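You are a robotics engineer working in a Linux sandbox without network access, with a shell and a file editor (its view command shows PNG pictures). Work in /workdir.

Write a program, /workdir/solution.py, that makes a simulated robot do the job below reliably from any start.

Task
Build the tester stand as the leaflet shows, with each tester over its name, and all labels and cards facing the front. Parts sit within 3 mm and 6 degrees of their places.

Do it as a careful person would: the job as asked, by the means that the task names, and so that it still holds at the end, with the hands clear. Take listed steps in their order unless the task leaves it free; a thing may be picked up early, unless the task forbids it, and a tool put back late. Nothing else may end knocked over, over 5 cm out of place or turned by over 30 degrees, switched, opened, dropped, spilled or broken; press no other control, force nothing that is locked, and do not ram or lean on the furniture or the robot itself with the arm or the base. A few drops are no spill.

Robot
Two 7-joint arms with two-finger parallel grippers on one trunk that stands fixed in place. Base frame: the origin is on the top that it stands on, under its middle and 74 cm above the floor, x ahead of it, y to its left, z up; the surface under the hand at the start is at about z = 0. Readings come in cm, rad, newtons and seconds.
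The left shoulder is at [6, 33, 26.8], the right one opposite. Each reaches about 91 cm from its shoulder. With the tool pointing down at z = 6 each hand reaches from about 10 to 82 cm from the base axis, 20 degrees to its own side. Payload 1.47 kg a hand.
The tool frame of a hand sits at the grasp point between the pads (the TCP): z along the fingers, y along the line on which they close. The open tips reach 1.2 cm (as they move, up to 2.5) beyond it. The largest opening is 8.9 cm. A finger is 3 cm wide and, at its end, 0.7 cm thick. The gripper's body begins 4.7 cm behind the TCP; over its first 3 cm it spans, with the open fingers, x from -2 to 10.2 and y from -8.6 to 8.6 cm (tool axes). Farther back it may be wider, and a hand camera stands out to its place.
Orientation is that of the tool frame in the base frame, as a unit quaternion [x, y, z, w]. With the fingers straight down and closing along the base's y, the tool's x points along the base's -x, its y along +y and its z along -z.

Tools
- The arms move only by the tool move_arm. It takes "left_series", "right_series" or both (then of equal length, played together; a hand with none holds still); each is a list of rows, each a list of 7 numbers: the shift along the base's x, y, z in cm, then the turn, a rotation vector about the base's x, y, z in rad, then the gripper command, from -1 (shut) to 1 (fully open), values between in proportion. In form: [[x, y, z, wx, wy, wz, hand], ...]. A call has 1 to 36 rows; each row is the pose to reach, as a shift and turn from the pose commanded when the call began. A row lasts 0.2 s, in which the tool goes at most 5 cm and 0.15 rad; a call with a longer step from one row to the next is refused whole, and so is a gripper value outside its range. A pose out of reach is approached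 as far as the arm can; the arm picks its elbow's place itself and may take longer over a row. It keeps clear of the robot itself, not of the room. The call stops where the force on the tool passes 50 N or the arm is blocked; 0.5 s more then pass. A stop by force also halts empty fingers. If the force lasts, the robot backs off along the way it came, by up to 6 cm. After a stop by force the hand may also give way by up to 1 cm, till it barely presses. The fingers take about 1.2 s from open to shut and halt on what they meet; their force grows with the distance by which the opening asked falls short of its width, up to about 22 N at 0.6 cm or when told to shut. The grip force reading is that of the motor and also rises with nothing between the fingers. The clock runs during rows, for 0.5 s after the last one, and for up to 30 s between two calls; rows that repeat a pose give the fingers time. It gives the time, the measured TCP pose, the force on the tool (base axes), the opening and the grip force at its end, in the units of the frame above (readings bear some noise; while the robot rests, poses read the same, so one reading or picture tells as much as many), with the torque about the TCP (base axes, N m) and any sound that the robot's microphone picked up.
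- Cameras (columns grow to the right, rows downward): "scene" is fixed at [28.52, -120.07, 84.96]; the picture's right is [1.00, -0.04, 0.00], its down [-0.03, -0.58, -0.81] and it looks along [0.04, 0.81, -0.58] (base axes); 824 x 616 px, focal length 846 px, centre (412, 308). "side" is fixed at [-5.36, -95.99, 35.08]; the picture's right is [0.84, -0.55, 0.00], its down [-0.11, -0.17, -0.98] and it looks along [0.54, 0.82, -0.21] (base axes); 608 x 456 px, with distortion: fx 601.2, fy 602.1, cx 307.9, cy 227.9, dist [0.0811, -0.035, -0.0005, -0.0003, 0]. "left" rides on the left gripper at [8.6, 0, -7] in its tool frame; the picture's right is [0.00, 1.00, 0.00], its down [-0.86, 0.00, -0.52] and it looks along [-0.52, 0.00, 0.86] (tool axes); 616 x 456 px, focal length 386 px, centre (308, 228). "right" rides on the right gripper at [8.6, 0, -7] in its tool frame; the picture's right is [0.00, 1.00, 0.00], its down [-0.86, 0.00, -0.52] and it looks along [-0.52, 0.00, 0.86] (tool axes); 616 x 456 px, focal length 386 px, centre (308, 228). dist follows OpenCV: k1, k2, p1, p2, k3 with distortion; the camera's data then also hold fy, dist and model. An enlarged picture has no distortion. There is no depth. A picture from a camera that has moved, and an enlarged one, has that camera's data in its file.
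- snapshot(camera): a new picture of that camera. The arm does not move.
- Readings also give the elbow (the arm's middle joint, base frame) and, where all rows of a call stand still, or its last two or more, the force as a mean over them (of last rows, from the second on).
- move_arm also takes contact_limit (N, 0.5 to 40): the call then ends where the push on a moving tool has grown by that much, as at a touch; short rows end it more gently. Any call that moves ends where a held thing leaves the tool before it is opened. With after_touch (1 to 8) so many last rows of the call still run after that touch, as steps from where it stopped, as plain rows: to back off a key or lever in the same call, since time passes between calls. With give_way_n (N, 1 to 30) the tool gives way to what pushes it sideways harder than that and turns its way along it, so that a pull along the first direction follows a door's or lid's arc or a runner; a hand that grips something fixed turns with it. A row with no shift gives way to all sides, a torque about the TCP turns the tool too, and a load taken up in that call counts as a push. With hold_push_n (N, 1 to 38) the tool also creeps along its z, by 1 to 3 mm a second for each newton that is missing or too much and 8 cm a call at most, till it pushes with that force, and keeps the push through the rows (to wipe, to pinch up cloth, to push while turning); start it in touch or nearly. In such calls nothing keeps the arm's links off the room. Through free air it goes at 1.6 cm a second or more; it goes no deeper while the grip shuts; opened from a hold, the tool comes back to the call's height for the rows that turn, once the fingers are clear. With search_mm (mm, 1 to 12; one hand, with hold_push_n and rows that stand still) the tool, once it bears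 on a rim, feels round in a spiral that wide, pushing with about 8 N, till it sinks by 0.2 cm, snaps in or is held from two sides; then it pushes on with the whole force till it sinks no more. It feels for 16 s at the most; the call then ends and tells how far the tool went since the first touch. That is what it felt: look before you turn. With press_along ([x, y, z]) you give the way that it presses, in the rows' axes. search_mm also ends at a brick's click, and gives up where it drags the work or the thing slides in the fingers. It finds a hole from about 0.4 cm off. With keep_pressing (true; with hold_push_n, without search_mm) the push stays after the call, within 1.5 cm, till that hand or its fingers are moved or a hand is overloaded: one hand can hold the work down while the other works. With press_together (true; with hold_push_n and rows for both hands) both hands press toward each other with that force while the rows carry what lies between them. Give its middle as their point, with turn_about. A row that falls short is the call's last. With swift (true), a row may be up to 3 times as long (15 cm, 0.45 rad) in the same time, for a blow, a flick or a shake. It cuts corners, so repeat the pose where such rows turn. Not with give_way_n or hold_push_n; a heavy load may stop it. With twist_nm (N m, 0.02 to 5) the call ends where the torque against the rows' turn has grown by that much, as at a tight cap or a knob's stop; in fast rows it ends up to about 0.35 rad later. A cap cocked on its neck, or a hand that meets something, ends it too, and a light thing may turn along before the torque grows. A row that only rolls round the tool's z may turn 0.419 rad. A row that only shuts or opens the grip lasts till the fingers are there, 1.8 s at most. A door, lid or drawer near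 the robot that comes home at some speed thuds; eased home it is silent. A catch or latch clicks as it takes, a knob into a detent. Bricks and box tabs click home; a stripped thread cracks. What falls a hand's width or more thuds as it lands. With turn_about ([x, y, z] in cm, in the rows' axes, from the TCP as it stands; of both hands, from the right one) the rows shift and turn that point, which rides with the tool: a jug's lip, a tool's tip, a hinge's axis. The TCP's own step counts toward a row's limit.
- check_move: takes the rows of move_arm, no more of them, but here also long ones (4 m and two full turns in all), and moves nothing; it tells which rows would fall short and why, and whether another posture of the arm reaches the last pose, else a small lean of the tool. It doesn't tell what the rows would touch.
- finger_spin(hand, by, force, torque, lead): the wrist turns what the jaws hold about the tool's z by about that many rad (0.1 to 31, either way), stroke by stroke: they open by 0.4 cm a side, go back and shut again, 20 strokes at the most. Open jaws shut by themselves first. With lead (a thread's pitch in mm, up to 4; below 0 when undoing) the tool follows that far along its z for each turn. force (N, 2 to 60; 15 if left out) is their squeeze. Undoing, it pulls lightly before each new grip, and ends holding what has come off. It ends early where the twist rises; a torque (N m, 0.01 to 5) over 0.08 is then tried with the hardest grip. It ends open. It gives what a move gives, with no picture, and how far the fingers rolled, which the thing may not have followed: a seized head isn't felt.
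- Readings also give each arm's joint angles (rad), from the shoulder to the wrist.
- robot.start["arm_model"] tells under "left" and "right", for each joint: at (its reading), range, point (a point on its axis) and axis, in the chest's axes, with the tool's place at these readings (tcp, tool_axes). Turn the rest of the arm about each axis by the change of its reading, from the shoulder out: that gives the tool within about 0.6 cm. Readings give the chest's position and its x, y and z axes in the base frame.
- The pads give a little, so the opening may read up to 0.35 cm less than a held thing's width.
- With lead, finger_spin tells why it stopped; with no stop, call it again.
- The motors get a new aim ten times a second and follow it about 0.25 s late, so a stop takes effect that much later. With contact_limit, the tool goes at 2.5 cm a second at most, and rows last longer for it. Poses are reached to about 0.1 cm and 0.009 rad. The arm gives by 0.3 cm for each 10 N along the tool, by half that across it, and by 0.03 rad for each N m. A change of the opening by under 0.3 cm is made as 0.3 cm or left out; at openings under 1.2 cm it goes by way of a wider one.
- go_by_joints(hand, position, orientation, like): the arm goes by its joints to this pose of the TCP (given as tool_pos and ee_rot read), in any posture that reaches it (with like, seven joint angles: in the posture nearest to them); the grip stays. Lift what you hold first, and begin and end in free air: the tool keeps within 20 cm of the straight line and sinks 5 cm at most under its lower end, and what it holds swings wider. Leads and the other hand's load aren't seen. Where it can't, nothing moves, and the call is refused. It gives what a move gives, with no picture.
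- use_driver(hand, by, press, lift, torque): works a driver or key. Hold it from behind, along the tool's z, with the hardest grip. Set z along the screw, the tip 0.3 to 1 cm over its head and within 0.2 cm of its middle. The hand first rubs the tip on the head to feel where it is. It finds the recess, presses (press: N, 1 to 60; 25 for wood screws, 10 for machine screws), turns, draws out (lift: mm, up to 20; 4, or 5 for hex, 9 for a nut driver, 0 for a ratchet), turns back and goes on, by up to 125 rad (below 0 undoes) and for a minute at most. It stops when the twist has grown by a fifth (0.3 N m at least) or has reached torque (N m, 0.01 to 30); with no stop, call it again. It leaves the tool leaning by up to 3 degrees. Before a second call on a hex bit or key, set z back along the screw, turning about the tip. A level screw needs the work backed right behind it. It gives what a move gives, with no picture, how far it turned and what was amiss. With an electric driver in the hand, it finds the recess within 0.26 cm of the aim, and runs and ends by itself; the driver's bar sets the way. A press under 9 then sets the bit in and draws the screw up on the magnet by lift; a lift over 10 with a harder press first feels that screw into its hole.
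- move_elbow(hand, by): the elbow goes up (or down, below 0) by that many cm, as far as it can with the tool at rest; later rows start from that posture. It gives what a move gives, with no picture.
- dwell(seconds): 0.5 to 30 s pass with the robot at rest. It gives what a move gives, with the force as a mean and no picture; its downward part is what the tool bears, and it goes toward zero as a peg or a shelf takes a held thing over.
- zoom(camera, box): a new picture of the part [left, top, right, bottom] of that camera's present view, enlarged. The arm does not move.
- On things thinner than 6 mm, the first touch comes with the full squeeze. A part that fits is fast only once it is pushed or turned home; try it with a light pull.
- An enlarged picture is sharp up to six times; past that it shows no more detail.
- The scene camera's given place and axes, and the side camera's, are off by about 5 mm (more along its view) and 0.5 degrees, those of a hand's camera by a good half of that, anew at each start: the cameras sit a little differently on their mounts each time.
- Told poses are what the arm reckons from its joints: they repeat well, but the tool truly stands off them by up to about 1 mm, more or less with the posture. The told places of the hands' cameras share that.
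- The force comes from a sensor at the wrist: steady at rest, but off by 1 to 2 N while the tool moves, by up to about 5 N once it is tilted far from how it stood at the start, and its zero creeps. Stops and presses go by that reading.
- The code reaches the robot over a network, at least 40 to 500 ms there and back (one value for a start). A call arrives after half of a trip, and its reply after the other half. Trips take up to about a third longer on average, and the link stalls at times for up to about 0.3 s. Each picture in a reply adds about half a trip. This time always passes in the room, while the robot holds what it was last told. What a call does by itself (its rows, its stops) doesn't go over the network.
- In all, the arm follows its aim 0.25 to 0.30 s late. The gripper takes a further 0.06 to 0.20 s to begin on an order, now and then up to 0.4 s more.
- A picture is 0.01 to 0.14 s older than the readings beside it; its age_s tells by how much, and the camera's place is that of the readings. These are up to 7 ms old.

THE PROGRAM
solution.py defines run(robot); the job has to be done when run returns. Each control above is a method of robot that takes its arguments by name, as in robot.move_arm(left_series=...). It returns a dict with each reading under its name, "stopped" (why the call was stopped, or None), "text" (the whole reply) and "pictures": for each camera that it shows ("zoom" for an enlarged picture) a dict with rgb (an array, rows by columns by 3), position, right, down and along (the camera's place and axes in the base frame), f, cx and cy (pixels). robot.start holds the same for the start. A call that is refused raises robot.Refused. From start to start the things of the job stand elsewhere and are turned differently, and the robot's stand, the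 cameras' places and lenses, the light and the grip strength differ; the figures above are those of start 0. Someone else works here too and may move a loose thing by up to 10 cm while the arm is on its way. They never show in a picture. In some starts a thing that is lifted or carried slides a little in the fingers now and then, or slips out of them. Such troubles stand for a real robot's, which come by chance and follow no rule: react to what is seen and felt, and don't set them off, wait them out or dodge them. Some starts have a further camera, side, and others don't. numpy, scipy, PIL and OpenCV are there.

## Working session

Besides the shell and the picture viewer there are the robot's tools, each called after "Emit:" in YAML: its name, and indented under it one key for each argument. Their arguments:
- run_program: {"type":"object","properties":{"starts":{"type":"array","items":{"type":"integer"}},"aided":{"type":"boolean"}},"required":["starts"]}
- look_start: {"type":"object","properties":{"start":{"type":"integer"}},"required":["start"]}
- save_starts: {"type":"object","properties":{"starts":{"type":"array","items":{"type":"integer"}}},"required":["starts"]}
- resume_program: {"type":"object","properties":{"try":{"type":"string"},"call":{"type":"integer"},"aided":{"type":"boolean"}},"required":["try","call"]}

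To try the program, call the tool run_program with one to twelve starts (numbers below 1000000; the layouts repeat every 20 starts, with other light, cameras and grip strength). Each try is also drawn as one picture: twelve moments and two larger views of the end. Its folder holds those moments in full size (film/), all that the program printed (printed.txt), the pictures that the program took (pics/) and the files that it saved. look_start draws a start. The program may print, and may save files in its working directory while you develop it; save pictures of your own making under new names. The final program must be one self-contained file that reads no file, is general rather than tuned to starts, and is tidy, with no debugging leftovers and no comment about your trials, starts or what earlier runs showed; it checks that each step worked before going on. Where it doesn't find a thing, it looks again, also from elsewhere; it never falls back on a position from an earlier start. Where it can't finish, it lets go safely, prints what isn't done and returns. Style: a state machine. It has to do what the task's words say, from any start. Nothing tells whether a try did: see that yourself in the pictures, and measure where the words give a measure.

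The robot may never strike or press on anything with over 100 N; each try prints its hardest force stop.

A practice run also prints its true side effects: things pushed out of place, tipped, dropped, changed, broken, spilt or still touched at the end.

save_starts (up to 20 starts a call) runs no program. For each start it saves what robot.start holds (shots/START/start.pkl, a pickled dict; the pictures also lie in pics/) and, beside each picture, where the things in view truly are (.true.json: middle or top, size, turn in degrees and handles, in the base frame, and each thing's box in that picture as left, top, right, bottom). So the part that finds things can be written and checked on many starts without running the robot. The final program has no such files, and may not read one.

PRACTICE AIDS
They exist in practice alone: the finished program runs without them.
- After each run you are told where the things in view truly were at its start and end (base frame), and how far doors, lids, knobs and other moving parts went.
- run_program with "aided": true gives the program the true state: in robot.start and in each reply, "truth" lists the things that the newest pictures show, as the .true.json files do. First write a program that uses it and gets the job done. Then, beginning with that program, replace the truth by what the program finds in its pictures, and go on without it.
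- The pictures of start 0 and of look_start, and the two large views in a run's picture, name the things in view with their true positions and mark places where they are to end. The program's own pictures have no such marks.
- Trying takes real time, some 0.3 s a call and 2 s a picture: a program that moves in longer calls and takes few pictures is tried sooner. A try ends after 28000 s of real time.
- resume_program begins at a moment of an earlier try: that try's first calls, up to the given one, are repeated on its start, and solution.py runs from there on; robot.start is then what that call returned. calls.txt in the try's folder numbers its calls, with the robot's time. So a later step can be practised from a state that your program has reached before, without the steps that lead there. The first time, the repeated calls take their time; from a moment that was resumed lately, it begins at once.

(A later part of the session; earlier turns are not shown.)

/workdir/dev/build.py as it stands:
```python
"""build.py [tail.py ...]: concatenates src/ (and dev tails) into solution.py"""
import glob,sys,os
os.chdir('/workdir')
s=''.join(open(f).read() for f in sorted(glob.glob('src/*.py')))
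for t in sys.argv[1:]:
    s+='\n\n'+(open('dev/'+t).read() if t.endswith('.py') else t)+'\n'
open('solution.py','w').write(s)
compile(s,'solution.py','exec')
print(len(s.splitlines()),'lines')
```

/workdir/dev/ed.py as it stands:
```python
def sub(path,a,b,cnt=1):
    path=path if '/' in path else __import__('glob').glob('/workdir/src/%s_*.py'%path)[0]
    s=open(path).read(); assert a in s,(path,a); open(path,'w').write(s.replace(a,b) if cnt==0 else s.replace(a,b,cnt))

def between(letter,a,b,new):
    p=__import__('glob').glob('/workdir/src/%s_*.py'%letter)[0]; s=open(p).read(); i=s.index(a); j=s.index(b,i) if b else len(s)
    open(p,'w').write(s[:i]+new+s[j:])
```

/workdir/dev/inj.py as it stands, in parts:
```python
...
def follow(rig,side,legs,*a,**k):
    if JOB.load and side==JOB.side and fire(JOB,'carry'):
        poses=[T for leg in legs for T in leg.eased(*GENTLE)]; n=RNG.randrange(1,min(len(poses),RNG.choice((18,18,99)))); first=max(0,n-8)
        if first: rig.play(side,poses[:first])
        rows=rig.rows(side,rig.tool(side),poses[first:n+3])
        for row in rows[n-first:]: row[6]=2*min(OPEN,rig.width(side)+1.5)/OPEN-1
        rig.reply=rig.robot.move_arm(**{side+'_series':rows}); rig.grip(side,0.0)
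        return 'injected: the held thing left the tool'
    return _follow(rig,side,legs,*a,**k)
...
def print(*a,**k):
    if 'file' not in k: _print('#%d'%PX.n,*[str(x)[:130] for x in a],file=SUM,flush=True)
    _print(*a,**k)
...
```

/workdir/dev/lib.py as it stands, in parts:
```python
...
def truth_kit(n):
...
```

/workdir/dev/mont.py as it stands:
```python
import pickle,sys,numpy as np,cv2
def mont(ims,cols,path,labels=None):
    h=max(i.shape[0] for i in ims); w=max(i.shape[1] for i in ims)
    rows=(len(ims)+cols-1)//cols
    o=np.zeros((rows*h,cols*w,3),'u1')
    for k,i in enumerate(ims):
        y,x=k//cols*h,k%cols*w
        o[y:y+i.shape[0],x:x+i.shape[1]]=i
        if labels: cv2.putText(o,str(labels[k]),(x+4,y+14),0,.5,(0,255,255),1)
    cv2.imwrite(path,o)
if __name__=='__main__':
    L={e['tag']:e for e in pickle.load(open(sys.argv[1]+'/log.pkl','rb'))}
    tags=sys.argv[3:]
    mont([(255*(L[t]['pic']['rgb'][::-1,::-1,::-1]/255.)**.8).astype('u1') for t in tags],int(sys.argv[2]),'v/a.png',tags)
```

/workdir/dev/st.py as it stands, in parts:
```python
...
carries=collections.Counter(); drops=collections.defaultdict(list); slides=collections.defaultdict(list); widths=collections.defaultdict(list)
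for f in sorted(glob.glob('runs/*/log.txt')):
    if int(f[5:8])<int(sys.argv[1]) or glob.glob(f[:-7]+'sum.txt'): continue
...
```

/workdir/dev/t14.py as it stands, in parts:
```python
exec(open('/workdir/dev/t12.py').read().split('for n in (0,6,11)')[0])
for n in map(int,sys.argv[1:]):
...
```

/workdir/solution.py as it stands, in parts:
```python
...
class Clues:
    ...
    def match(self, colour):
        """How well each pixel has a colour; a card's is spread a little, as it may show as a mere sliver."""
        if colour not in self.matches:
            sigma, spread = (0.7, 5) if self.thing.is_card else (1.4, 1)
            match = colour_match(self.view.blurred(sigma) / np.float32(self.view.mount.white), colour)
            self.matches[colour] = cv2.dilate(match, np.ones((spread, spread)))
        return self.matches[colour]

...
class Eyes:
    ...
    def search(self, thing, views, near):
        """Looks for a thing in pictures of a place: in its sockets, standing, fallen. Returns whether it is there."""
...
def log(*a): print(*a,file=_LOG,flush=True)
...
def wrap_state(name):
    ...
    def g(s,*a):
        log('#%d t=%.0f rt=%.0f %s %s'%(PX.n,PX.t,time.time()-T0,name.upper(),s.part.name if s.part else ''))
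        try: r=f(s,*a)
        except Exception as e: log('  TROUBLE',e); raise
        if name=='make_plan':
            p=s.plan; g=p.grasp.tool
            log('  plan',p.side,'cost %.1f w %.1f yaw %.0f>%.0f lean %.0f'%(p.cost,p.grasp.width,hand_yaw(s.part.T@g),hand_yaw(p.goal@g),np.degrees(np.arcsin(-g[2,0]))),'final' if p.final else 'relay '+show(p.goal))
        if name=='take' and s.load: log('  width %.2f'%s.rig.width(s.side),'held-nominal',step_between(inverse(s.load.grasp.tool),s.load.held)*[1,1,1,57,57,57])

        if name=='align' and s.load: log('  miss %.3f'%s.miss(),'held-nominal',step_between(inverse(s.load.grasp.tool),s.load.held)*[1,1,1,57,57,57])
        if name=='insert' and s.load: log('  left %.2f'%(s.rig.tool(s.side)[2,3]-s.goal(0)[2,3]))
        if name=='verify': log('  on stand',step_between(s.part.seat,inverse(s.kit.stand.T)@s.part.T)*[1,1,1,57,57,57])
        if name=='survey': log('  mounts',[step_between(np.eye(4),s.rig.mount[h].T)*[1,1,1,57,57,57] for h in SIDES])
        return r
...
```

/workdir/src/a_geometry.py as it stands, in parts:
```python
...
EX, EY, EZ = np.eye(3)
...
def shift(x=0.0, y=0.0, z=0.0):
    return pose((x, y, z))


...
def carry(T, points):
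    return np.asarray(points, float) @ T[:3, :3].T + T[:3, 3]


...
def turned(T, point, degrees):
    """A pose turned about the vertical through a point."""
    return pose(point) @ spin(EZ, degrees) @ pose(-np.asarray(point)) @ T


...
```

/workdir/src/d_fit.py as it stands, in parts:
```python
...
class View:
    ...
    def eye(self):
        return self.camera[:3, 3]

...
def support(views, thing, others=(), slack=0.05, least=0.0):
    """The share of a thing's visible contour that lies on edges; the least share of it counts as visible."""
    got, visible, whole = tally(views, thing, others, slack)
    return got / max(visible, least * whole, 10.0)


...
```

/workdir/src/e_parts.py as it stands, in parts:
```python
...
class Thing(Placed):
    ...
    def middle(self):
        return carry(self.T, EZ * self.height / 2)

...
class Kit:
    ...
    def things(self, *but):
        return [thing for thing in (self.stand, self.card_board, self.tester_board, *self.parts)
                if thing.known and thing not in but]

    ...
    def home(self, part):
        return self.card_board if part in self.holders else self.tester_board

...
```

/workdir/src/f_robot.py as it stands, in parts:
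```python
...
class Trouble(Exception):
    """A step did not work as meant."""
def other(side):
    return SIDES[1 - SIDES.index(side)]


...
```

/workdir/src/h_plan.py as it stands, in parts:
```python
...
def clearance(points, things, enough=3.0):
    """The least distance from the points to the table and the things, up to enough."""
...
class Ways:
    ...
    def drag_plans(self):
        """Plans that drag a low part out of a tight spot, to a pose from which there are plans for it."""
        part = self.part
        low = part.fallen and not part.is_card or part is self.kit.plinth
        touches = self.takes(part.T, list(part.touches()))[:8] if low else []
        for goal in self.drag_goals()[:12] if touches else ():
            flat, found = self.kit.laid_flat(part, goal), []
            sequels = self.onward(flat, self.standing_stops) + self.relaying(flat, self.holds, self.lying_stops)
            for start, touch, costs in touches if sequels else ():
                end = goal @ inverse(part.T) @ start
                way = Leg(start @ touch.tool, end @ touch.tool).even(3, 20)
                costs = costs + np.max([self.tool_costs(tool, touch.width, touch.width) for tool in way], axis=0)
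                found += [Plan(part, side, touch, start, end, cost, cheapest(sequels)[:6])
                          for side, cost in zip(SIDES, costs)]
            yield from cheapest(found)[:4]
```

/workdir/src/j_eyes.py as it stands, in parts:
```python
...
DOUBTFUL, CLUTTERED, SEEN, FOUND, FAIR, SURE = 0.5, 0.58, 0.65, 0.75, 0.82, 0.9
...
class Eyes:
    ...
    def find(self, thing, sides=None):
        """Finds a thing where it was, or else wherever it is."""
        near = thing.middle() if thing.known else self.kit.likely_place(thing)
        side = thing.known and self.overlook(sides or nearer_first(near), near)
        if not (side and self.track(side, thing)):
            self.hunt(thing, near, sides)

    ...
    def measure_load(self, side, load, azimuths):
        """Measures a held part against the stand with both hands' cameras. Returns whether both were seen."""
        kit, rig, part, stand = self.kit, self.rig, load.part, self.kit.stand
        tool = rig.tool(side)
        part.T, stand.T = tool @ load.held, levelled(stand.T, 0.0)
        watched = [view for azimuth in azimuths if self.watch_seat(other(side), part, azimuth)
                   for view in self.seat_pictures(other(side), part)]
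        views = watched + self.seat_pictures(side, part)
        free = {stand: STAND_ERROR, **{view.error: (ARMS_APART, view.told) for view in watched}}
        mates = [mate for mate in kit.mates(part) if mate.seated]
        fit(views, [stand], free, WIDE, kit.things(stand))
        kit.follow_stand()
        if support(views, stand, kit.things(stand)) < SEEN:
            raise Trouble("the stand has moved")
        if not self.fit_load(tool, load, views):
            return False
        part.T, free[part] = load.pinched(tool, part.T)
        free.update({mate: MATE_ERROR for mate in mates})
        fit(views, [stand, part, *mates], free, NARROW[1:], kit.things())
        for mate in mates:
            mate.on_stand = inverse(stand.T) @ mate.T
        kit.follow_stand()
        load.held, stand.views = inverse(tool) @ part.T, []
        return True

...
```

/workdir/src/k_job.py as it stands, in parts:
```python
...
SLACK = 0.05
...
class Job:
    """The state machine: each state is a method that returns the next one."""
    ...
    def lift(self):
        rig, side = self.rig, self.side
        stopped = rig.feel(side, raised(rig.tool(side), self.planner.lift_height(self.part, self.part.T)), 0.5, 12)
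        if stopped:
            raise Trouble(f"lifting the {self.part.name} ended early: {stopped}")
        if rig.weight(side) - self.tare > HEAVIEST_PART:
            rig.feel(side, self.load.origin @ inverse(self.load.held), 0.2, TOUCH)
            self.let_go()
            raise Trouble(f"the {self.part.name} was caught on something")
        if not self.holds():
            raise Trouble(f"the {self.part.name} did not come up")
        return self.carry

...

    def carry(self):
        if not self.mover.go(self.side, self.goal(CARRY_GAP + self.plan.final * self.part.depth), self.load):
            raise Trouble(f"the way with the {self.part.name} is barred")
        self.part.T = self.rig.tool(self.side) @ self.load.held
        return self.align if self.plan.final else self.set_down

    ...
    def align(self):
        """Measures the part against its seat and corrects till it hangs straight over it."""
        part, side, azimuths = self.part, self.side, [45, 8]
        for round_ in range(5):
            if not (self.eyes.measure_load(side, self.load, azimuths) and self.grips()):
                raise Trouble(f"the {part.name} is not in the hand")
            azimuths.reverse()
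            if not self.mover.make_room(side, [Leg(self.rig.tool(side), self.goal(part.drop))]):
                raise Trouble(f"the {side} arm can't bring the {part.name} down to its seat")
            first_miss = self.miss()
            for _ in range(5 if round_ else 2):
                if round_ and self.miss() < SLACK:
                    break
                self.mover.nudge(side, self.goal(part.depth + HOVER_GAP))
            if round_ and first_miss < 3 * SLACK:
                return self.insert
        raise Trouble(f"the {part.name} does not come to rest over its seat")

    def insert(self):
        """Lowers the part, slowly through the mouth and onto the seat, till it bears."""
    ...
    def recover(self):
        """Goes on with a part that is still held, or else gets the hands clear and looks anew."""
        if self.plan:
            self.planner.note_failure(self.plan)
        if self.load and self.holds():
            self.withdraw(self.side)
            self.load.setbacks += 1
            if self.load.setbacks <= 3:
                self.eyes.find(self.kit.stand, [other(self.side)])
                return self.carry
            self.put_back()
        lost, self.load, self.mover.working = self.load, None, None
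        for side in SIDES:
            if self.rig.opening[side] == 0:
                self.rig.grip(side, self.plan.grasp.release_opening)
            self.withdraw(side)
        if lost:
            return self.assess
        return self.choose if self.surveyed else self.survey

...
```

```bash
cd /workdir; grep -h END runs/043*/log.txt | tr '\n' ';'; cat > dev/slips.py <<'E'
import glob,re,os,collections,numpy as np
cnt=collections.Counter(); ev=[]
for d in sorted(glob.glob('/workdir/runs/0*')):
    if not os.path.exists(d+'/log.txt') or 'DROPS' in open(d+'/solution.py').read(): continue
    part=None; base=None; state=None
    for l in open(d+'/log.txt'):
        m=re.match(r'#(\d+) t=(\d+) rt=\d+ (\w+) (.*)',l)
        if m:
            state,part=m[3],m[4].strip(); 
            if state=='LIFT': cnt[part]+=1; t0=int(m[2]); 
            t=int(m[2])
        if 'held-nominal' in l:
            v=np.array(l[l.index('[')+1:l.index(']')].split(),float)
            if 'width' in l: base=v
            elif base is not None:
                dv=v-base; base=v
                if abs(dv[2])>.3 or np.abs(dv[3:]).max()>5: ev.append((part,os.path.basename(d),'slide',dv.round(1)))
        if 'left the tool' in l and 'TROUBLE' not in l and state in('LIFT','CARRY','ALIGN','INSERT'):
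            ev.append((part,os.path.basename(d),'DROP',state,re.search(r'row \d+',l)[0],re.search(r'w [\d.]+',l)[0]))
print(cnt)
for e in sorted(ev,key=lambda e:(e[0],e[2])): print(*e)
E
python3 dev/slips.py
```

```text
END cpu 135 rss 238 MB;END cpu 114 rss 233 MB;END cpu 127 rss 244 MB;END cpu 93 rss 245 MB;END cpu 450 rss 285 MB;END cpu 106 rss 222 MB;END cpu 109 rss 234 MB;END cpu 112 rss 236 MB;END cpu 109 rss 229 MB;END cpu 124 rss 232 MB;END cpu 138 rss 230 MB;END cpu 110 rss 248 MB;Counter({'hand lotion': 95, 'header card': 82, 'night lotion': 72, 'right post': 71, 'left post': 64, 'plinth': 62, 'price ticket': 62, 'foot talc': 58})
hand lotion 023_start33 DROP CARRY row 13 w 0.44
hand lotion 029_start17 DROP CARRY row 14 w 0.0
hand lotion 041_start135 DROP CARRY row 29 w 2.03
hand lotion 041_start135 DROP CARRY row 26 w 0.17
hand lotion 041_start135 DROP CARRY row 7 w 0.0
hand lotion 041_start135 DROP LIFT row 2 w 0.49
hand lotion 029_start17 slide [ 0.   0.  -0.2  4.  -1.6  8.1]
hand lotion 041_start135 slide [ -2.6  -0.    1.8   4.3 -24.2   5.6]
header card 025_start33 DROP CARRY row 4 w 0.0
header card 013_start3 slide [ 0.   0.2  0.5 -0.4  0.3  0.2]
header card 013_start3 slide [ 0.  -0.   0.4  0.1  0.1  0. ]
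header card 014_start5 slide [-0.1  0.   0.5  0.1 -0.1  0.1]
header card 018_start5 slide [-0.1 -0.   2.4  0.  -1.   0.3]
header card 041_start135 slide [-0.  -0.   1.3 -0.1  0.4 -0.2]
header card 043_start152 slide [ 0.  -0.   0.5  0.1  0.2 -0.1]
left post 009_start0 DROP CARRY row 1 w 0.0
left post 024_start6 DROP CARRY row 20 w 0.0
night lotion 013_start3 slide [ 0.   0.  -0.   1.5  0.2  7.1]
night lotion 018_start6 slide [ 0.2 -0.1  0.4  1.3  0.1  2. ]
plinth 017_start6 DROP CARRY row 6 w 2.27
plinth 023_start33 DROP CARRY row 12 w 1.64
plinth 043_start152 DROP CARRY row 16 w 2.44
plinth 014_start5 slide [ 0.1 -0.1  0.6  0.4 -1.  -0.2]
plinth 041_start135 slide [ 0.4 -0.   1.6  1.8 -1.5 -0.4]
plinth 043_start152 slide [ 0.2 -0.1  0.4 -0.   5.4 -0. ]
plinth 043_start156 slide [ 0.2  0.   0.4 -0.2  5.9  0.3]
price ticket 025_start33 DROP CARRY row 9 w 0.0
price ticket 025_start6 DROP LIFT row 7 w 0.0
price ticket 036_start129 DROP LIFT row 6 w 0.0
price ticket 036_start131 DROP CARRY row 17 w 0.0
price ticket 041_start135 DROP CARRY row 5 w 0.0
price ticket 043_start156 DROP CARRY row 5 w 0.0
price ticket 013_start3 slide [-0.1  0.  -0.4 -0.   0.2  0.4]
price ticket 035_start124 slide [ 0.   0.  -0.3 -0.3  0.2  0.3]
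price ticket 041_start135 slide [-0.  -0.  -0.3 -0.1  0.2  0.1]
right post 014_start2 DROP CARRY row 6 w 0.0
right post 018_start6 DROP CARRY row 6 w 0.0
right post 024_start6 DROP CARRY row 10 w 0.0
right post 008_start0 slide [-0.2  0.  -0.3 -0.3 -1.6  1. ]
right post 043_start152 slide [ 0.  -0.1  0.9  0.6  0.   0.2]
```

```bash
cd /workdir; grep -n -B14 -A12 "way with the night" runs/043_start163/log.txt | cut -c1-235; echo ======; grep -B24 -A22 "does not come to rest" runs/043_start152/log.txt | grep -v "measure_load stand" | cut -c1-170; grep -l "not where it was" runs/*/printed.txt | tr '\n' ' '
```

```text
153-      #383 short left hand would fall short: row 9 (row 9: the arm would meet the other arm; short by 0.4 cm and 0.0 rad; another posture of the arm reaches the last p
154-      #384 short left hand would fall short: row 9, 10 (row 9: the arm would meet the other arm; short by 3.4 cm and 0.0 rad; another posture of the arm reaches the la
155-      #385 short left hand would fall short: row 9, 10, 11 (row 9: the arm would meet the other arm; short by 6.4 cm and 0.0 rad; another posture of the arm reaches th
156-  plan left cost 0.6 w 4.0 yaw 0>-4 lean 15 final
157-#386 t=575 rt=436 APPROACH night lotion
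158-    #390 track night lotion left -> True [ 31.68 -26.76   0.68] y-90.1 t0.1  sup [0.99]
159-#391 t=584 rt=440 TAKE night lotion
160-      #393 move_arm left [31.56, -26.76, 7.58] F [0.2, 0.3, 0.7] w 5.84  
161-    #394 track night lotion left -> True [ 31.69 -26.78   0.68] y-90.2 t0.0  sup [1.0]
162-  width 4.03 held-nominal [-0.   -0.03 -0.    0.26 -0.32  0.31]
163-#396 t=594 rt=443 LIFT night lotion
164-      #397 move_arm left [31.5, -26.8, 10.79] F [0.5, -0.2, -0.2] w 4.03  
165-    #399 check_load night lotion left -> True [ 31.63 -26.79   3.89] y-90.4 t0.4  sup [1.0]
166-#399 t=597 rt=445 CARRY night lotion
167:  TROUBLE the way with the night lotion is barred
168-#401 t=603 rt=448 RECOVER night lotion
169-    #402 check_load night lotion left -> True [ 22.92 -26.77  14.42] y-89.9 t0.4  sup [1.0]
170-      #403 move_arm left [22.8, -26.75, 22.03] F [0.0, 0.3, -0.1] w 4.03  
171-    #406 track stand right -> False [25.7   0.66  0.06] y-93.6 t0.0  sup [0.0]
172-      #407 short right hand would fall short: row 1, 2 (row 1: the arm would meet the other arm; short by 3.8 cm and 0.401 rad; no clear posture reaches the last pose 
173-      #408 short right hand would fall short: row 3, 4 (row 3: the arm would meet the other arm; short by 1.7 cm and 0.209 rad; no clear posture reaches the last pose 
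174-      #409 short right hand would fall short: row 1, 2 (row 1: the arm would meet the other arm; short by 6.7 cm and 0.489 rad; no clear posture reaches the last pose 
175-      #410 short right hand would fall short: row 3, 4 (row 3: the arm would meet the other arm; short by 6.6 cm and 0.524 rad; no clear posture reaches the last pose 
176-      #411 short right hand would fall short: row 1, 2 (row 1: the arm would meet the other arm; short by 3.7 cm and 0.332 rad; no clear posture reaches the last pose 
177-      #412 short right hand would fall short: row 4 (row 4: the arm would meet the other arm; short by 15.0 cm and 0.0 rad; no clear posture reaches the last pose from
178-      #413 short right hand would fall short: row 1, 2 (row 1: the arm would meet the other arm; short by 6.6 cm and 0.401 rad; no clear posture reaches the last pose 
179-      #414 short right hand would fall short: row 3, 4 (row 3: the arm would meet the other arm; short by 4.0 cm and 0.314 rad; no clear posture reaches the last pose 
======
    #723 ink price ticket 0.159
#723 t=1094 rt=745 MAKE_PLAN price ticket
  plan left cost 2.3 w 0.2 yaw 90>91 lean 12 final
#730 t=1104 rt=750 APPROACH price ticket
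    #734 track price ticket left -> True [25.8  21.52  0.76] y-89.7 t0.2  sup [0.97]
#735 t=1112 rt=753 TAKE price ticket
      #737 move_arm left [25.78, 18.73, 5.89] F [-0.6, 0.0, 0.4] w 2.0  
    #738 track price ticket left -> True [25.76 21.53  0.77] y-89.7 t0.2  sup [0.96]
  width 0.21 held-nominal [-0.   -0.02 -0.    0.18  0.05 -0.02]
#740 t=1121 rt=756 LIFT price ticket
      #741 move_arm left [25.76, 18.7, 10.61] F [-0.7, -0.1, 0.4] w 0.21  
    #743 check_load price ticket left -> True [25.81 21.26  4.93] y-89.8 t1.5  sup [0.94]
#743 t=1125 rt=758 CARRY price ticket
#745 t=1132 rt=761 ALIGN price ticket
    #756 measure_load price ticket left -> True [27.32 -2.94  6.18] y-88.5 t1.0  sup [0.87, 0.93, 0.85, 0.9, 0.73, 0.92]
    #771 measure_load price ticket left -> True [27.18 -3.06  3.  ] y-89.1 t1.1  sup [0.88, 0.97, 0.9, 0.97, 0.87, 0.96]
    #785 measure_load price ticket left -> True [27.48 -2.86  2.93] y-87.6 t1.1  sup [0.85, 0.95, 0.77, 0.88, 0.94, 0.88]
    #799 measure_load price ticket left -> True [27.2  -3.04  3.  ] y-89.1 t0.7  sup [0.92, 0.94, 0.86, 0.86, 0.75, 0.93]
    #814 measure_load price ticket left -> True [27.49 -2.87  2.78] y-88.2 t1.0  sup [0.9, 0.96, 0.64, 0.95, 0.86, 0.93]
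  TROUBLE the price ticket does not come to rest over its seat
#820 t=1190 rt=808 RECOVER price ticket
    #821 check_load price ticket left -> True [27.29 -2.77  2.92] y-88.1 t1.5  sup [0.99]
      #822 move_arm left [27.33, -5.88, 22.0] F [-0.4, -0.2, 0.2] w 0.21  
    #825 track stand right -> True [31.63 -2.87 -0.03] y-88.5 t0.1  sup [0.96]
#825 t=1200 rt=813 CARRY price ticket
      #826 short right hand would fall short: row 1, 2 (row 1: the arm would meet the other arm; short by 22.7 cm and 0.489 rad; another posture of the arm reaches the
      #827 short right hand would fall short: row 1, 2, 3, 4 (row 1: the arm would meet the other arm; short by 18.2 cm and 0.0 rad; another posture of the arm reaches
#831 t=1208 rt=818 ALIGN price ticket
    #842 measure_load price ticket left -> True [27.27 -3.15  5.59] y-88.6 t0.4  sup [0.87, 0.92, 0.85, 0.92, 0.9, 0.86]
    #857 measure_load price ticket left -> True [27.38 -2.94  2.89] y-88.7 t0.4  sup [0.63, 0.87, 0.9, 0.96, 0.74, 0.81]
  miss 0.046 held-nominal [ 0.11 -0.06  0.02  0.33  2.21  0.15]
#861 t=1233 rt=836 INSERT price ticket
      #862 move_arm left [27.38, -5.84, 7.0] F [-0.3, -0.2, 0.6] w 0.21  
  left 0.67
#862 t=1236 rt=837 RELEASE price ticket
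      #864 move_arm left [27.36, -5.89, 15.3] F [-0.5, -0.1, 0.3] w 1.2  
#864 t=1241 rt=838 VERIFY price ticket
    #870 measure_seated price ticket  -> True [27.29 -3.    1.26] y-88.3 t0.3  sup [1.0, 0.97, 0.91, 0.91]
    #870 measure_seated stand  -> False [31.69 -2.84  0.08] y-88.5 t0.1  sup [0.94, 0.92, 0.83, 0.92]
  on stand [ 0.04  0.   -0.01  0.19 -0.02  0.21]
runs/018_start6/printed.txt runs/036_start131/printed.txt runs/038_start11/printed.txt runs/038_start13/printed.txt runs/038_start2/printed.txt runs/038_start7/printed.txt 
```

```bash
cd /workdir; sed -n '180,260p' runs/043_start163/log.txt | grep -v short | cut -c1-150 | head -24; awk '$1>=393 && $1<=403' runs/043_start163/arm.txt | cut -c1-170;  echo ======; awk '/#745 t=/,/#861 t=/' runs/043_start152/log.txt | grep "measure_load" | cut -c1-150;  awk '$1>=744 && $1<=820' runs/043_start152/arm.txt | cut -c1-60
```

```text
    #448 search stand -> False [25.7   0.66  0.06] y-93.6 t0.0  sup 0.00 cpu 1
    #489 search stand -> True [25.67  0.72 -0.  ] y-93.5 t0.1  sup 0.98 cpu 1
#489 t=632 rt=488 CARRY night lotion
#494 t=646 rt=494 ALIGN night lotion
    #506 measure_load night lotion left -> True [25.55  0.65  7.99] y-92.5 t0.4  sup [0.86, 1.0, 0.89, 1.0, 0.98, 1.0]
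    #506 measure_load stand left -> True [25.72  0.63  0.03] y-93.5 t0.1  sup [0.92, 0.92, 0.84, 0.87, 0.96, 0.95]
    #506 measure_load plinth left -> True [25.59  0.61  1.65] y-93.6 t0.5  sup [0.91, 0.97, 0.85, 0.98, 0.96, 0.97]
    #522 measure_load night lotion left -> True [25.52  0.71  5.3 ] y-93.7 t0.1  sup [0.86, 1.0, 0.87, 1.0, 1.0, 1.0]
    #522 measure_load stand left -> True [25.74  0.65  0.04] y-93.5 t0.2  sup [0.82, 0.9, 0.93, 0.96, 0.97, 0.99]
    #522 measure_load plinth left -> True [25.59  0.63  1.65] y-93.6 t0.2  sup [0.84, 0.94, 0.84, 0.95, 0.94, 0.99]
  miss 0.024 held-nominal [-0.01 -0.04 -0.03  0.01 -0.09 -0.85]
#526 t=674 rt=517 INSERT night lotion
      #527 move_arm left [25.38, 0.67, 10.32] F [0.3, 0.1, 1.2] w 4.03 stopped in row 20 (left hand): the force on the tool changed by as much as  
  left 0.06
393 move_arm left [31.56, -26.76, 7.58] yaw 0 q [ 65  42   8  85 -25  52 -94] elbow [15.41, 11.61, 45.2] easy -93
396 move_arm left [31.55, -26.78, 7.63] yaw 0 q [ 65  42   8  85 -25  52 -94] elbow [15.42, 11.6, 45.29] easy -93
397 move_arm left [31.5, -26.8, 10.79] yaw 0 q [ 64  39   9  84 -24  55 -95] elbow [15.1, 12.4, 46.3] easy -93
401 move_arm left [22.79, -26.77, 21.27] yaw 0 q [ 70  29  12  83 -22  69 -91] elbow [11.21, 15.1, 49.99] easy -85
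403 move_arm left [22.8, -26.75, 22.03] yaw 0 q [ 70  28  12  82 -22  69 -92] elbow [11.2, 15.22, 50.09] easy -85
======
    #756 measure_load price ticket left -> True [27.32 -2.94  6.18] y-88.5 t1.0  sup [0.87, 0.93, 0.85, 0.9, 0.73, 0.92]
    #756 measure_load stand left -> True [31.73 -2.84  0.09] y-88.5 t0.1  sup [0.85, 0.96, 0.79, 0.94, 0.92, 0.87]
    #771 measure_load price ticket left -> True [27.18 -3.06  3.  ] y-89.1 t1.1  sup [0.88, 0.97, 0.9, 0.97, 0.87, 0.96]
    #771 measure_load stand left -> True [31.73 -2.82  0.04] y-88.5 t0.1  sup [0.82, 0.99, 0.86, 0.95, 0.95, 0.99]
    #785 measure_load price ticket left -> True [27.48 -2.86  2.93] y-87.6 t1.1  sup [0.85, 0.95, 0.77, 0.88, 0.94, 0.88]
    #785 measure_load stand left -> True [31.71 -2.82  0.09] y-88.4 t0.0  sup [0.87, 0.96, 0.82, 0.97, 0.93, 0.97]
    #799 measure_load price ticket left -> True [27.2  -3.04  3.  ] y-89.1 t0.7  sup [0.92, 0.94, 0.86, 0.86, 0.75, 0.93]
    #799 measure_load stand left -> True [31.75 -2.84  0.06] y-88.4 t0.1  sup [0.86, 0.98, 0.85, 0.95, 0.93, 0.99]
    #814 measure_load price ticket left -> True [27.49 -2.87  2.78] y-88.2 t1.0  sup [0.9, 0.96, 0.64, 0.95, 0.86, 0.93]
    #814 measure_load stand left -> True [31.72 -2.82  0.07] y-88.4 t0.1  sup [0.86, 0.94, 0.81, 0.98, 0.97, 0.98]
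    #842 measure_load price ticket left -> True [27.27 -3.15  5.59] y-88.6 t0.4  sup [0.87, 0.92, 0.85, 0.92, 0.9, 0.86]
    #842 measure_load stand left -> True [31.74 -2.84  0.08] y-88.5 t0.1  sup [0.84, 0.96, 0.8, 0.95, 0.95, 0.87]
    #857 measure_load price ticket left -> True [27.38 -2.94  2.89] y-88.7 t0.4  sup [0.63, 0.87, 0.9, 0.96, 0.74, 0.81]
    #857 measure_load stand left -> True [31.71 -2.83  0.08] y-88.4 t0.1  sup [0.8, 0.97, 0.87, 0.96, 0.96, 0.99]
745 move_arm left [27.32, -5.76, 11.23] yaw 91 q [ 39  14  2
747 move_arm right [10.99, -12.53, 26.95] yaw 30 q [  71  -7
748 move_elbow right [10.99, -12.52, 26.98] yaw 30 q [  83  
752 move_arm right [14.78, -10.28, 29.85] yaw 30 q [  80  -5
759 move_arm left [27.37, -5.86, 8.02] yaw 91 q [ 40  19  25
760 move_arm left [27.34, -5.84, 8.01] yaw 91 q [ 40  18  25
762 move_arm right [14.81, -10.2, 29.84] yaw 30 q [  80  -55
766 move_arm right [11.06, -12.41, 26.87] yaw 30 q [  83  -7
767 move_elbow right [11.08, -12.4, 26.92] yaw 30 q [  83  -
774 move_arm left [27.47, -5.8, 7.92] yaw 92 q [ 41  19  25 
776 move_arm right [10.98, -12.34, 27.02] yaw 30 q [  83  -7
777 move_elbow right [10.99, -12.34, 27.02] yaw 30 q [  83  
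781 move_arm right [14.83, -10.26, 29.86] yaw 30 q [  80  -5
788 move_arm left [27.33, -5.86, 7.89] yaw 91 q [ 40  19  25
790 move_arm right [14.77, -10.11, 29.82] yaw 30 q [  80  -5
794 move_arm right [10.99, -12.37, 26.96] yaw 30 q [  83  -7
795 move_elbow right [11.01, -12.36, 26.99] yaw 30 q [  83  
802 move_arm left [27.44, -5.75, 7.89] yaw 92 q [ 40  19  25
803 move_arm left [27.48, -5.84, 7.8] yaw 92 q [ 41  19  25 
805 move_arm right [11.1, -12.4, 26.88] yaw 30 q [  83  -70 
806 move_elbow right [11.09, -12.4, 26.88] yaw 30 q [  83  -
810 move_arm right [14.74, -10.25, 29.9] yaw 30 q [  80  -55
817 move_arm left [27.36, -5.8, 8.01] yaw 92 q [ 40  18  25 
818 move_arm left [27.32, -5.92, 8.04] yaw 92 q [ 40  19  25
819 move_arm left [27.37, -5.79, 8.05] yaw 92 q [ 40  18  25
820 move_arm left [27.35, -5.8, 8.0] yaw 92 q [ 40  18  25 1
```

```bash
cd /workdir; python3 - <<'E'
import sys; sys.path.insert(0,'/workdir/dev')
from ed import *
sub('k','if round_ and first_miss < 3 * SLACK:','if round_ and first_miss < (2 + round_) * SLACK:')
sub('j','''        if support(views, stand, kit.things(stand)) < SEEN:
            raise Trouble("the stand has moved")''','''        if support(views, stand, kit.things(stand)) < SEEN:
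            stand.known = False
            raise Trouble("the stand has moved")''')
sub('k','''                self.eyes.find(self.kit.stand, [other(self.side)])
                return self.carry''','''                return self.carry''')
sub('k','''    def carry(self):
''','''    def carry(self):
        if not self.kit.stand.known:
            self.eyes.find(self.kit.stand, [other(self.side)])
''')
sub('k','''        part = self.part
        self.eyes.find(part)
''','''        part = self.part
        if not self.kit.stand.known:
            self.eyes.find(self.kit.stand)
        self.eyes.find(part)
''')
E
grep -n "price ticket" runs/043_start156/log.txt | sed -n '8,40p' | cut -c1-170; cat dev/inj.py | head -80
```

```text
253:#600 t=819 rt=647 APPROACH price ticket
254:    #604 track price ticket right -> True [25.73 31.5   0.72] y-90.3 t0.1  sup [0.97]
255:#605 t=829 rt=651 TAKE price ticket
257:    #608 track price ticket right -> True [25.73 31.5   0.72] y-90.2 t0.2  sup [0.97]
259:#610 t=838 rt=654 LIFT price ticket
261:    #613 check_load price ticket right -> True [25.72 31.55  5.6 ] y-90.2 t0.5  sup [1.0]
262:#613 t=841 rt=656 CARRY price ticket
265:#615 t=843 rt=657 RECOVER price ticket
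267:#617 t=849 rt=659 ASSESS price ticket
273:    #664 ink price ticket 0.008
276:    #675 ink price ticket 0.035
278:    #680 ink price ticket 0.022
279:    #683 ink price ticket 0.036
280:    #686 ink price ticket 0.038
281:    #689 ink price ticket 0.026
284:    #697 ink price ticket 0.025
286:    #701 ink price ticket 0.029
287:    #701 search price ticket -> False [25.72 31.55  5.6 ] y-90.2 t0.5  sup 0.23 cpu 19
288:    #737 search price ticket -> False [25.72 31.55  5.6 ] y-90.2 t0.5  sup 0.38 cpu 12
290:    #755 ink price ticket 0.006
292:    #759 ink price ticket 0.051
293:    #762 ink price ticket 0.051
294:    #765 ink price ticket 0.052
295:    #768 ink price ticket 0.035
296:    #771 ink price ticket 0.052
297:    #774 ink price ticket 0.039
298:    #780 ink price ticket 0.039
299:    #783 ink price ticket 0.057
300:    #786 ink price ticket 0.047
301:    #797 ink price ticket 0.055
302:    #797 search price ticket -> False [25.72 31.55  5.6 ] y-90.2 t0.5  sup 0.18 cpu 18
303:    #829 search price ticket -> False [25.72 31.55  5.6 ] y-90.2 t0.5  sup 0.00 cpu 12
304:  TROUBLE the price ticket is not to be seen
# injection harness: DROPS = {part name: count}; PHASES = weights for lift, carry, align
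import random
RNG=random.Random(); ARMED=[None]; LEFT=dict(DROPS); SKIPPED=set(); SUM=open('sum.txt','w')
def note(*a): print('#%d'%PX.n,*a,file=SUM,flush=True); log('  ***',*a)
def truth_line(part):
    t=true_of(part); return t and '%s yaw %s tilt %s'%(t['centre'],t.get('yaw'),t.get('tilt'))
def slip(rig,side):
    rig.grip(side,rig.width(side)+1.0); rig.play(side,[rig.tool(side)]*2); rig.grip(side,0.0)
def fire(job,phase):
    if ARMED[0]==phase:
        ARMED[0]=None; LEFT[job.part.name]-=1; job.rounds.clear(); note('DROP',job.part.name,phase); return True
_take=Job.take
def take(s):
    r=_take(s)
    ARMED[0]=RNG.choices(('lift','carry','align'),PHASES)[0] if LEFT.get(s.part.name,0)>0 and s.plan.final else None
    return r
Job.take=take
_holds=Job.holds
def holds(s):
    if fire(s,'lift'): slip(s.rig,s.side)
    return _holds(s)
Job.holds=holds
_follow=Rig.follow
def follow(rig,side,legs,*a,**k):
    if JOB.load and side==JOB.side and fire(JOB,'carry'):
        poses=[T for leg in legs for T in leg.eased(*GENTLE)]; n=RNG.randrange(1,min(len(poses),RNG.choice((18,18,99)))); first=max(0,n-8)
        if first: rig.play(side,poses[:first])
        rows=rig.rows(side,rig.tool(side),poses[first:n+3])
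        for row in rows[n-first:]: row[6]=2*min(OPEN,rig.width(side)+1.5)/OPEN-1
        rig.reply=rig.robot.move_arm(**{side+'_series':rows}); rig.grip(side,0.0)
        return 'injected: the held thing left the tool'
    return _follow(rig,side,legs,*a,**k)
Rig.follow=follow
_measure=Eyes.measure_load
def measure_load(s,side,load,*a):
    if ARMED[0]=='align' and RNG.random()<.7 and fire(JOB,'align'): slip(s.rig,side); raise Trouble('injected: left the tool')
    return _measure(s,side,load,*a)
Eyes.measure_load=measure_load
_plan=Job.make_plan
def make_plan(s):
    r=_plan(s); p=s.plan
    note('plan',s.part.name,truth_line(s.part),type(p.grasp).__name__,p.grasp.play,p.grasp.roll,p.side,'final' if p.final else 'to '+show(p.goal)); return r
Job.make_plan=make_plan
_recover=Job.recover
def recover(s):
    if time.time()-T0>CAP: note('CAP'); return None
    s.rounds['recover']=0; return _recover(s)
Job.recover=recover
_print=print
def print(*a,**k):
    if 'file' not in k: _print('#%d'%PX.n,*[str(x)[:130] for x in a],file=SUM,flush=True)
    _print(*a,**k)
_choose=Job.choose
def choose(s):
    part=next((p for p in s.kit.parts if not p.seated),None)
    if time.time()-T0>CAP or s.rounds['noplan',part]>=2 or s.rounds[part]>7:
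        note('GIVE UP',part and part.name,part and truth_line(part)); return None
    return _choose(s)
Job.choose=choose
_mp=Job.make_plan
def make_plan2(s):
    try: return _mp(s)
    except Trouble: s.rounds['noplan',s.part]+=1; raise
Job.make_plan=make_plan2
```

```bash
cd /workdir; for d in runs/04[123]*; do [ -f $d/log.txt ] && awk -v d=$(basename $d) '/CHOOSE/{s=1} /RECOVER/{s=2} /MAKE_PLAN/{s=1} s==1 && (/ search /||/STRAYED/||/track.*False/){print d, substr($0,5,110)}' $d/log.txt; done | grep -v start156 | head -30; grep -B3 -A8 "track.*False" runs/018_start6/log.txt | cut -c1-150 | head -40
```

```text
041_start135 #781 track hand lotion right -> False [ 12.01 -28.08   4.31] y-3.0 t91.8  sup [0.1]
041_start135 #797 search hand lotion -> True [ 11.47 -27.59   1.19] y173.9 t91.4  sup 0.96 cpu 24
042_start145 #240 track header card left -> False [32.69 36.27  0.67] y-89.8 t0.5  sup [0.33]
042_start151 #390 STRAYED card board  [0.18]
#132 t=247 rt=134 MAKE_PLAN right post
  plan left cost 10.0 w 1.4 yaw 82>-90 lean -90 relay [ 13.54 -25.56   1.4 ] y0.0 t90.0
#138 t=254 rt=143 APPROACH right post
    #142 track right post left -> False [22.59 21.37  0.89] y-28.3 t90.7 err [ 0.37 -0.28 -1.97] dyaw 61.7 ttilt 65 sup [0.3]
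    #162 search right post -> False [22.59 21.37  0.89] y-28.3 t90.7 err [ 0.37 -0.28 -1.97] dyaw 61.7 ttilt 65 sup 0.71 cpu 22
    #180 search right post -> True [21.36 12.11  0.41] y-106.5 t64.4 err [ 0.06 -0.08 -0.23] dyaw -16.5 ttilt 65 sup 0.83 cpu 21
#180 t=343 rt=222 CHOOSE right post
#180 t=343 rt=222 LOCATE right post
    #183 track right post left -> True [21.31 12.17  0.56] y-92.6 t64.8 err [ 0.03 -0.01 -0.11] dyaw -2.6 ttilt 65 sup [0.93]
    #195 inspect right post  -> None [21.3  12.17  0.52] y-91.7 t64.7 err [ 0.02 -0.01 -0.14] dyaw -1.7 ttilt 65 sup [0.8, 0.81, 0.95]
#195 t=396 rt=233 MAKE_PLAN right post
  plan left cost 9.7 w 1.4 yaw 87>-90 lean -90 relay [ 13.54 -25.56   1.4 ] y0.0 t90.0
```

```bash
cd /workdir; cat > dev/moved.py <<'E'
from lib import *
import re
n=0
for d in sorted(glob.glob('/workdir/runs/0*')):
    if not os.path.exists(d+'/rec.pkl'): continue
    s=int(d.split('start')[1])
    try: kit=truth_kit(s%20); R=pickle.load(open(d+'/rec.pkl','rb'))
    except Exception as e: continue
    first={}
    for l in open(d+'/log.txt'):
        m=re.match(r'#\d+ t=\d+ rt=\d+ (\w+) (.*)',l)
        if m and m[1]=='TAKE' and m[2].strip() not in first: first[m[2].strip()]=int(l.split()[0][1:])
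    n+=1
    for p in (*kit.parts,kit.stand):
        if not p.known: continue
        recs=[r for r in R if p.name in r['poses'] and r['n']<=first.get(p.name,-1 if p is not kit.stand else 9999)]
        if recs:
            e=recs[-1]['poses'][p.name][:2,3]-p.T[:2,3]
            if np.linalg.norm(e)>.8: print(os.path.basename(d),p.name,e.round(1))
print(n)
E
cd dev; python3 moved.py 2>&1 | tail -40
```

```text
013_start0 right post [ 0.7 13. ]
013_start0 left post [ -0.7 -13. ]
013_start3 right post [ 1.2 12.9]
013_start3 left post [ -1.7 -12.9]
014_start1 right post [-0.9 13. ]
014_start1 left post [  0.8 -12.9]
016_start6 right post [ 0. 13.]
016_start6 left post [  1.4 -13.5]
017_start6 right post [-0. 13.]
017_start6 left post [  0.1 -13.1]
99
```

```bash
cd /workdir; cat > dev/mv.py <<'E'
# belief shifts: the program thinks a thing is up to 10 cm from where it is
import random
RNG=random.Random(); SUM=open('sum.txt','w'); DONE=set()
def note(*a): print('#%d'%PX.n,*a,file=SUM,flush=True); log('  ***',*a)
def displace(job,things):
    kit=job.kit; rest=kit.things(*things); old=[t.T for t in things]
    for _ in range(60):
        a=RNG.uniform(0,6.283); d=RNG.uniform(2,10); mid=things[0].middle()
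        M=shift(d*np.cos(a),d*np.sin(a))@turned(np.eye(4),mid,RNG.uniform(-15,15))
        if 16<carry(M,mid)[0]<37 and all(clearance(carry(M@T,t.skin)+EZ*(.9*(len(things)==1 and t in kit.parts)+.05),rest)>0.03 for t,T in zip(things,old)):
            for t,T in zip(things,old): t.T=M@T; t.views=[]
            note('SHIFT',things[0].name,'for',job.part.name,(carry(M,mid)-mid).round(1)); return
_plan=Job.make_plan
def make_plan(s):
    kit,part=s.kit,s.part
    if part not in DONE and RNG.random()<P_SHIFT:
        board=kit.home(part); on=[p for p in kit.parts if kit.home(p) is board and not p.seated]
        r=RNG.random()
        if r<P_STAND: displace(s,[kit.stand]+[p for p in kit.parts if p.seated])
        elif board is kit.card_board or r>.85: displace(s,[board]+on)
        else: displace(s,[RNG.choice([part,part]+on)])
    DONE.add(part)
    return _plan(s)
Job.make_plan=make_plan
_print=print
def print(*a,**k):
    if 'file' not in k: _print('#%d'%PX.n,*[str(x)[:130] for x in a],file=SUM,flush=True)
    _print(*a,**k)
E
python3 dev/build.py dbg.py "P_SHIFT=.6; P_STAND=.3" mv.py
```

```text
2735 lines
```

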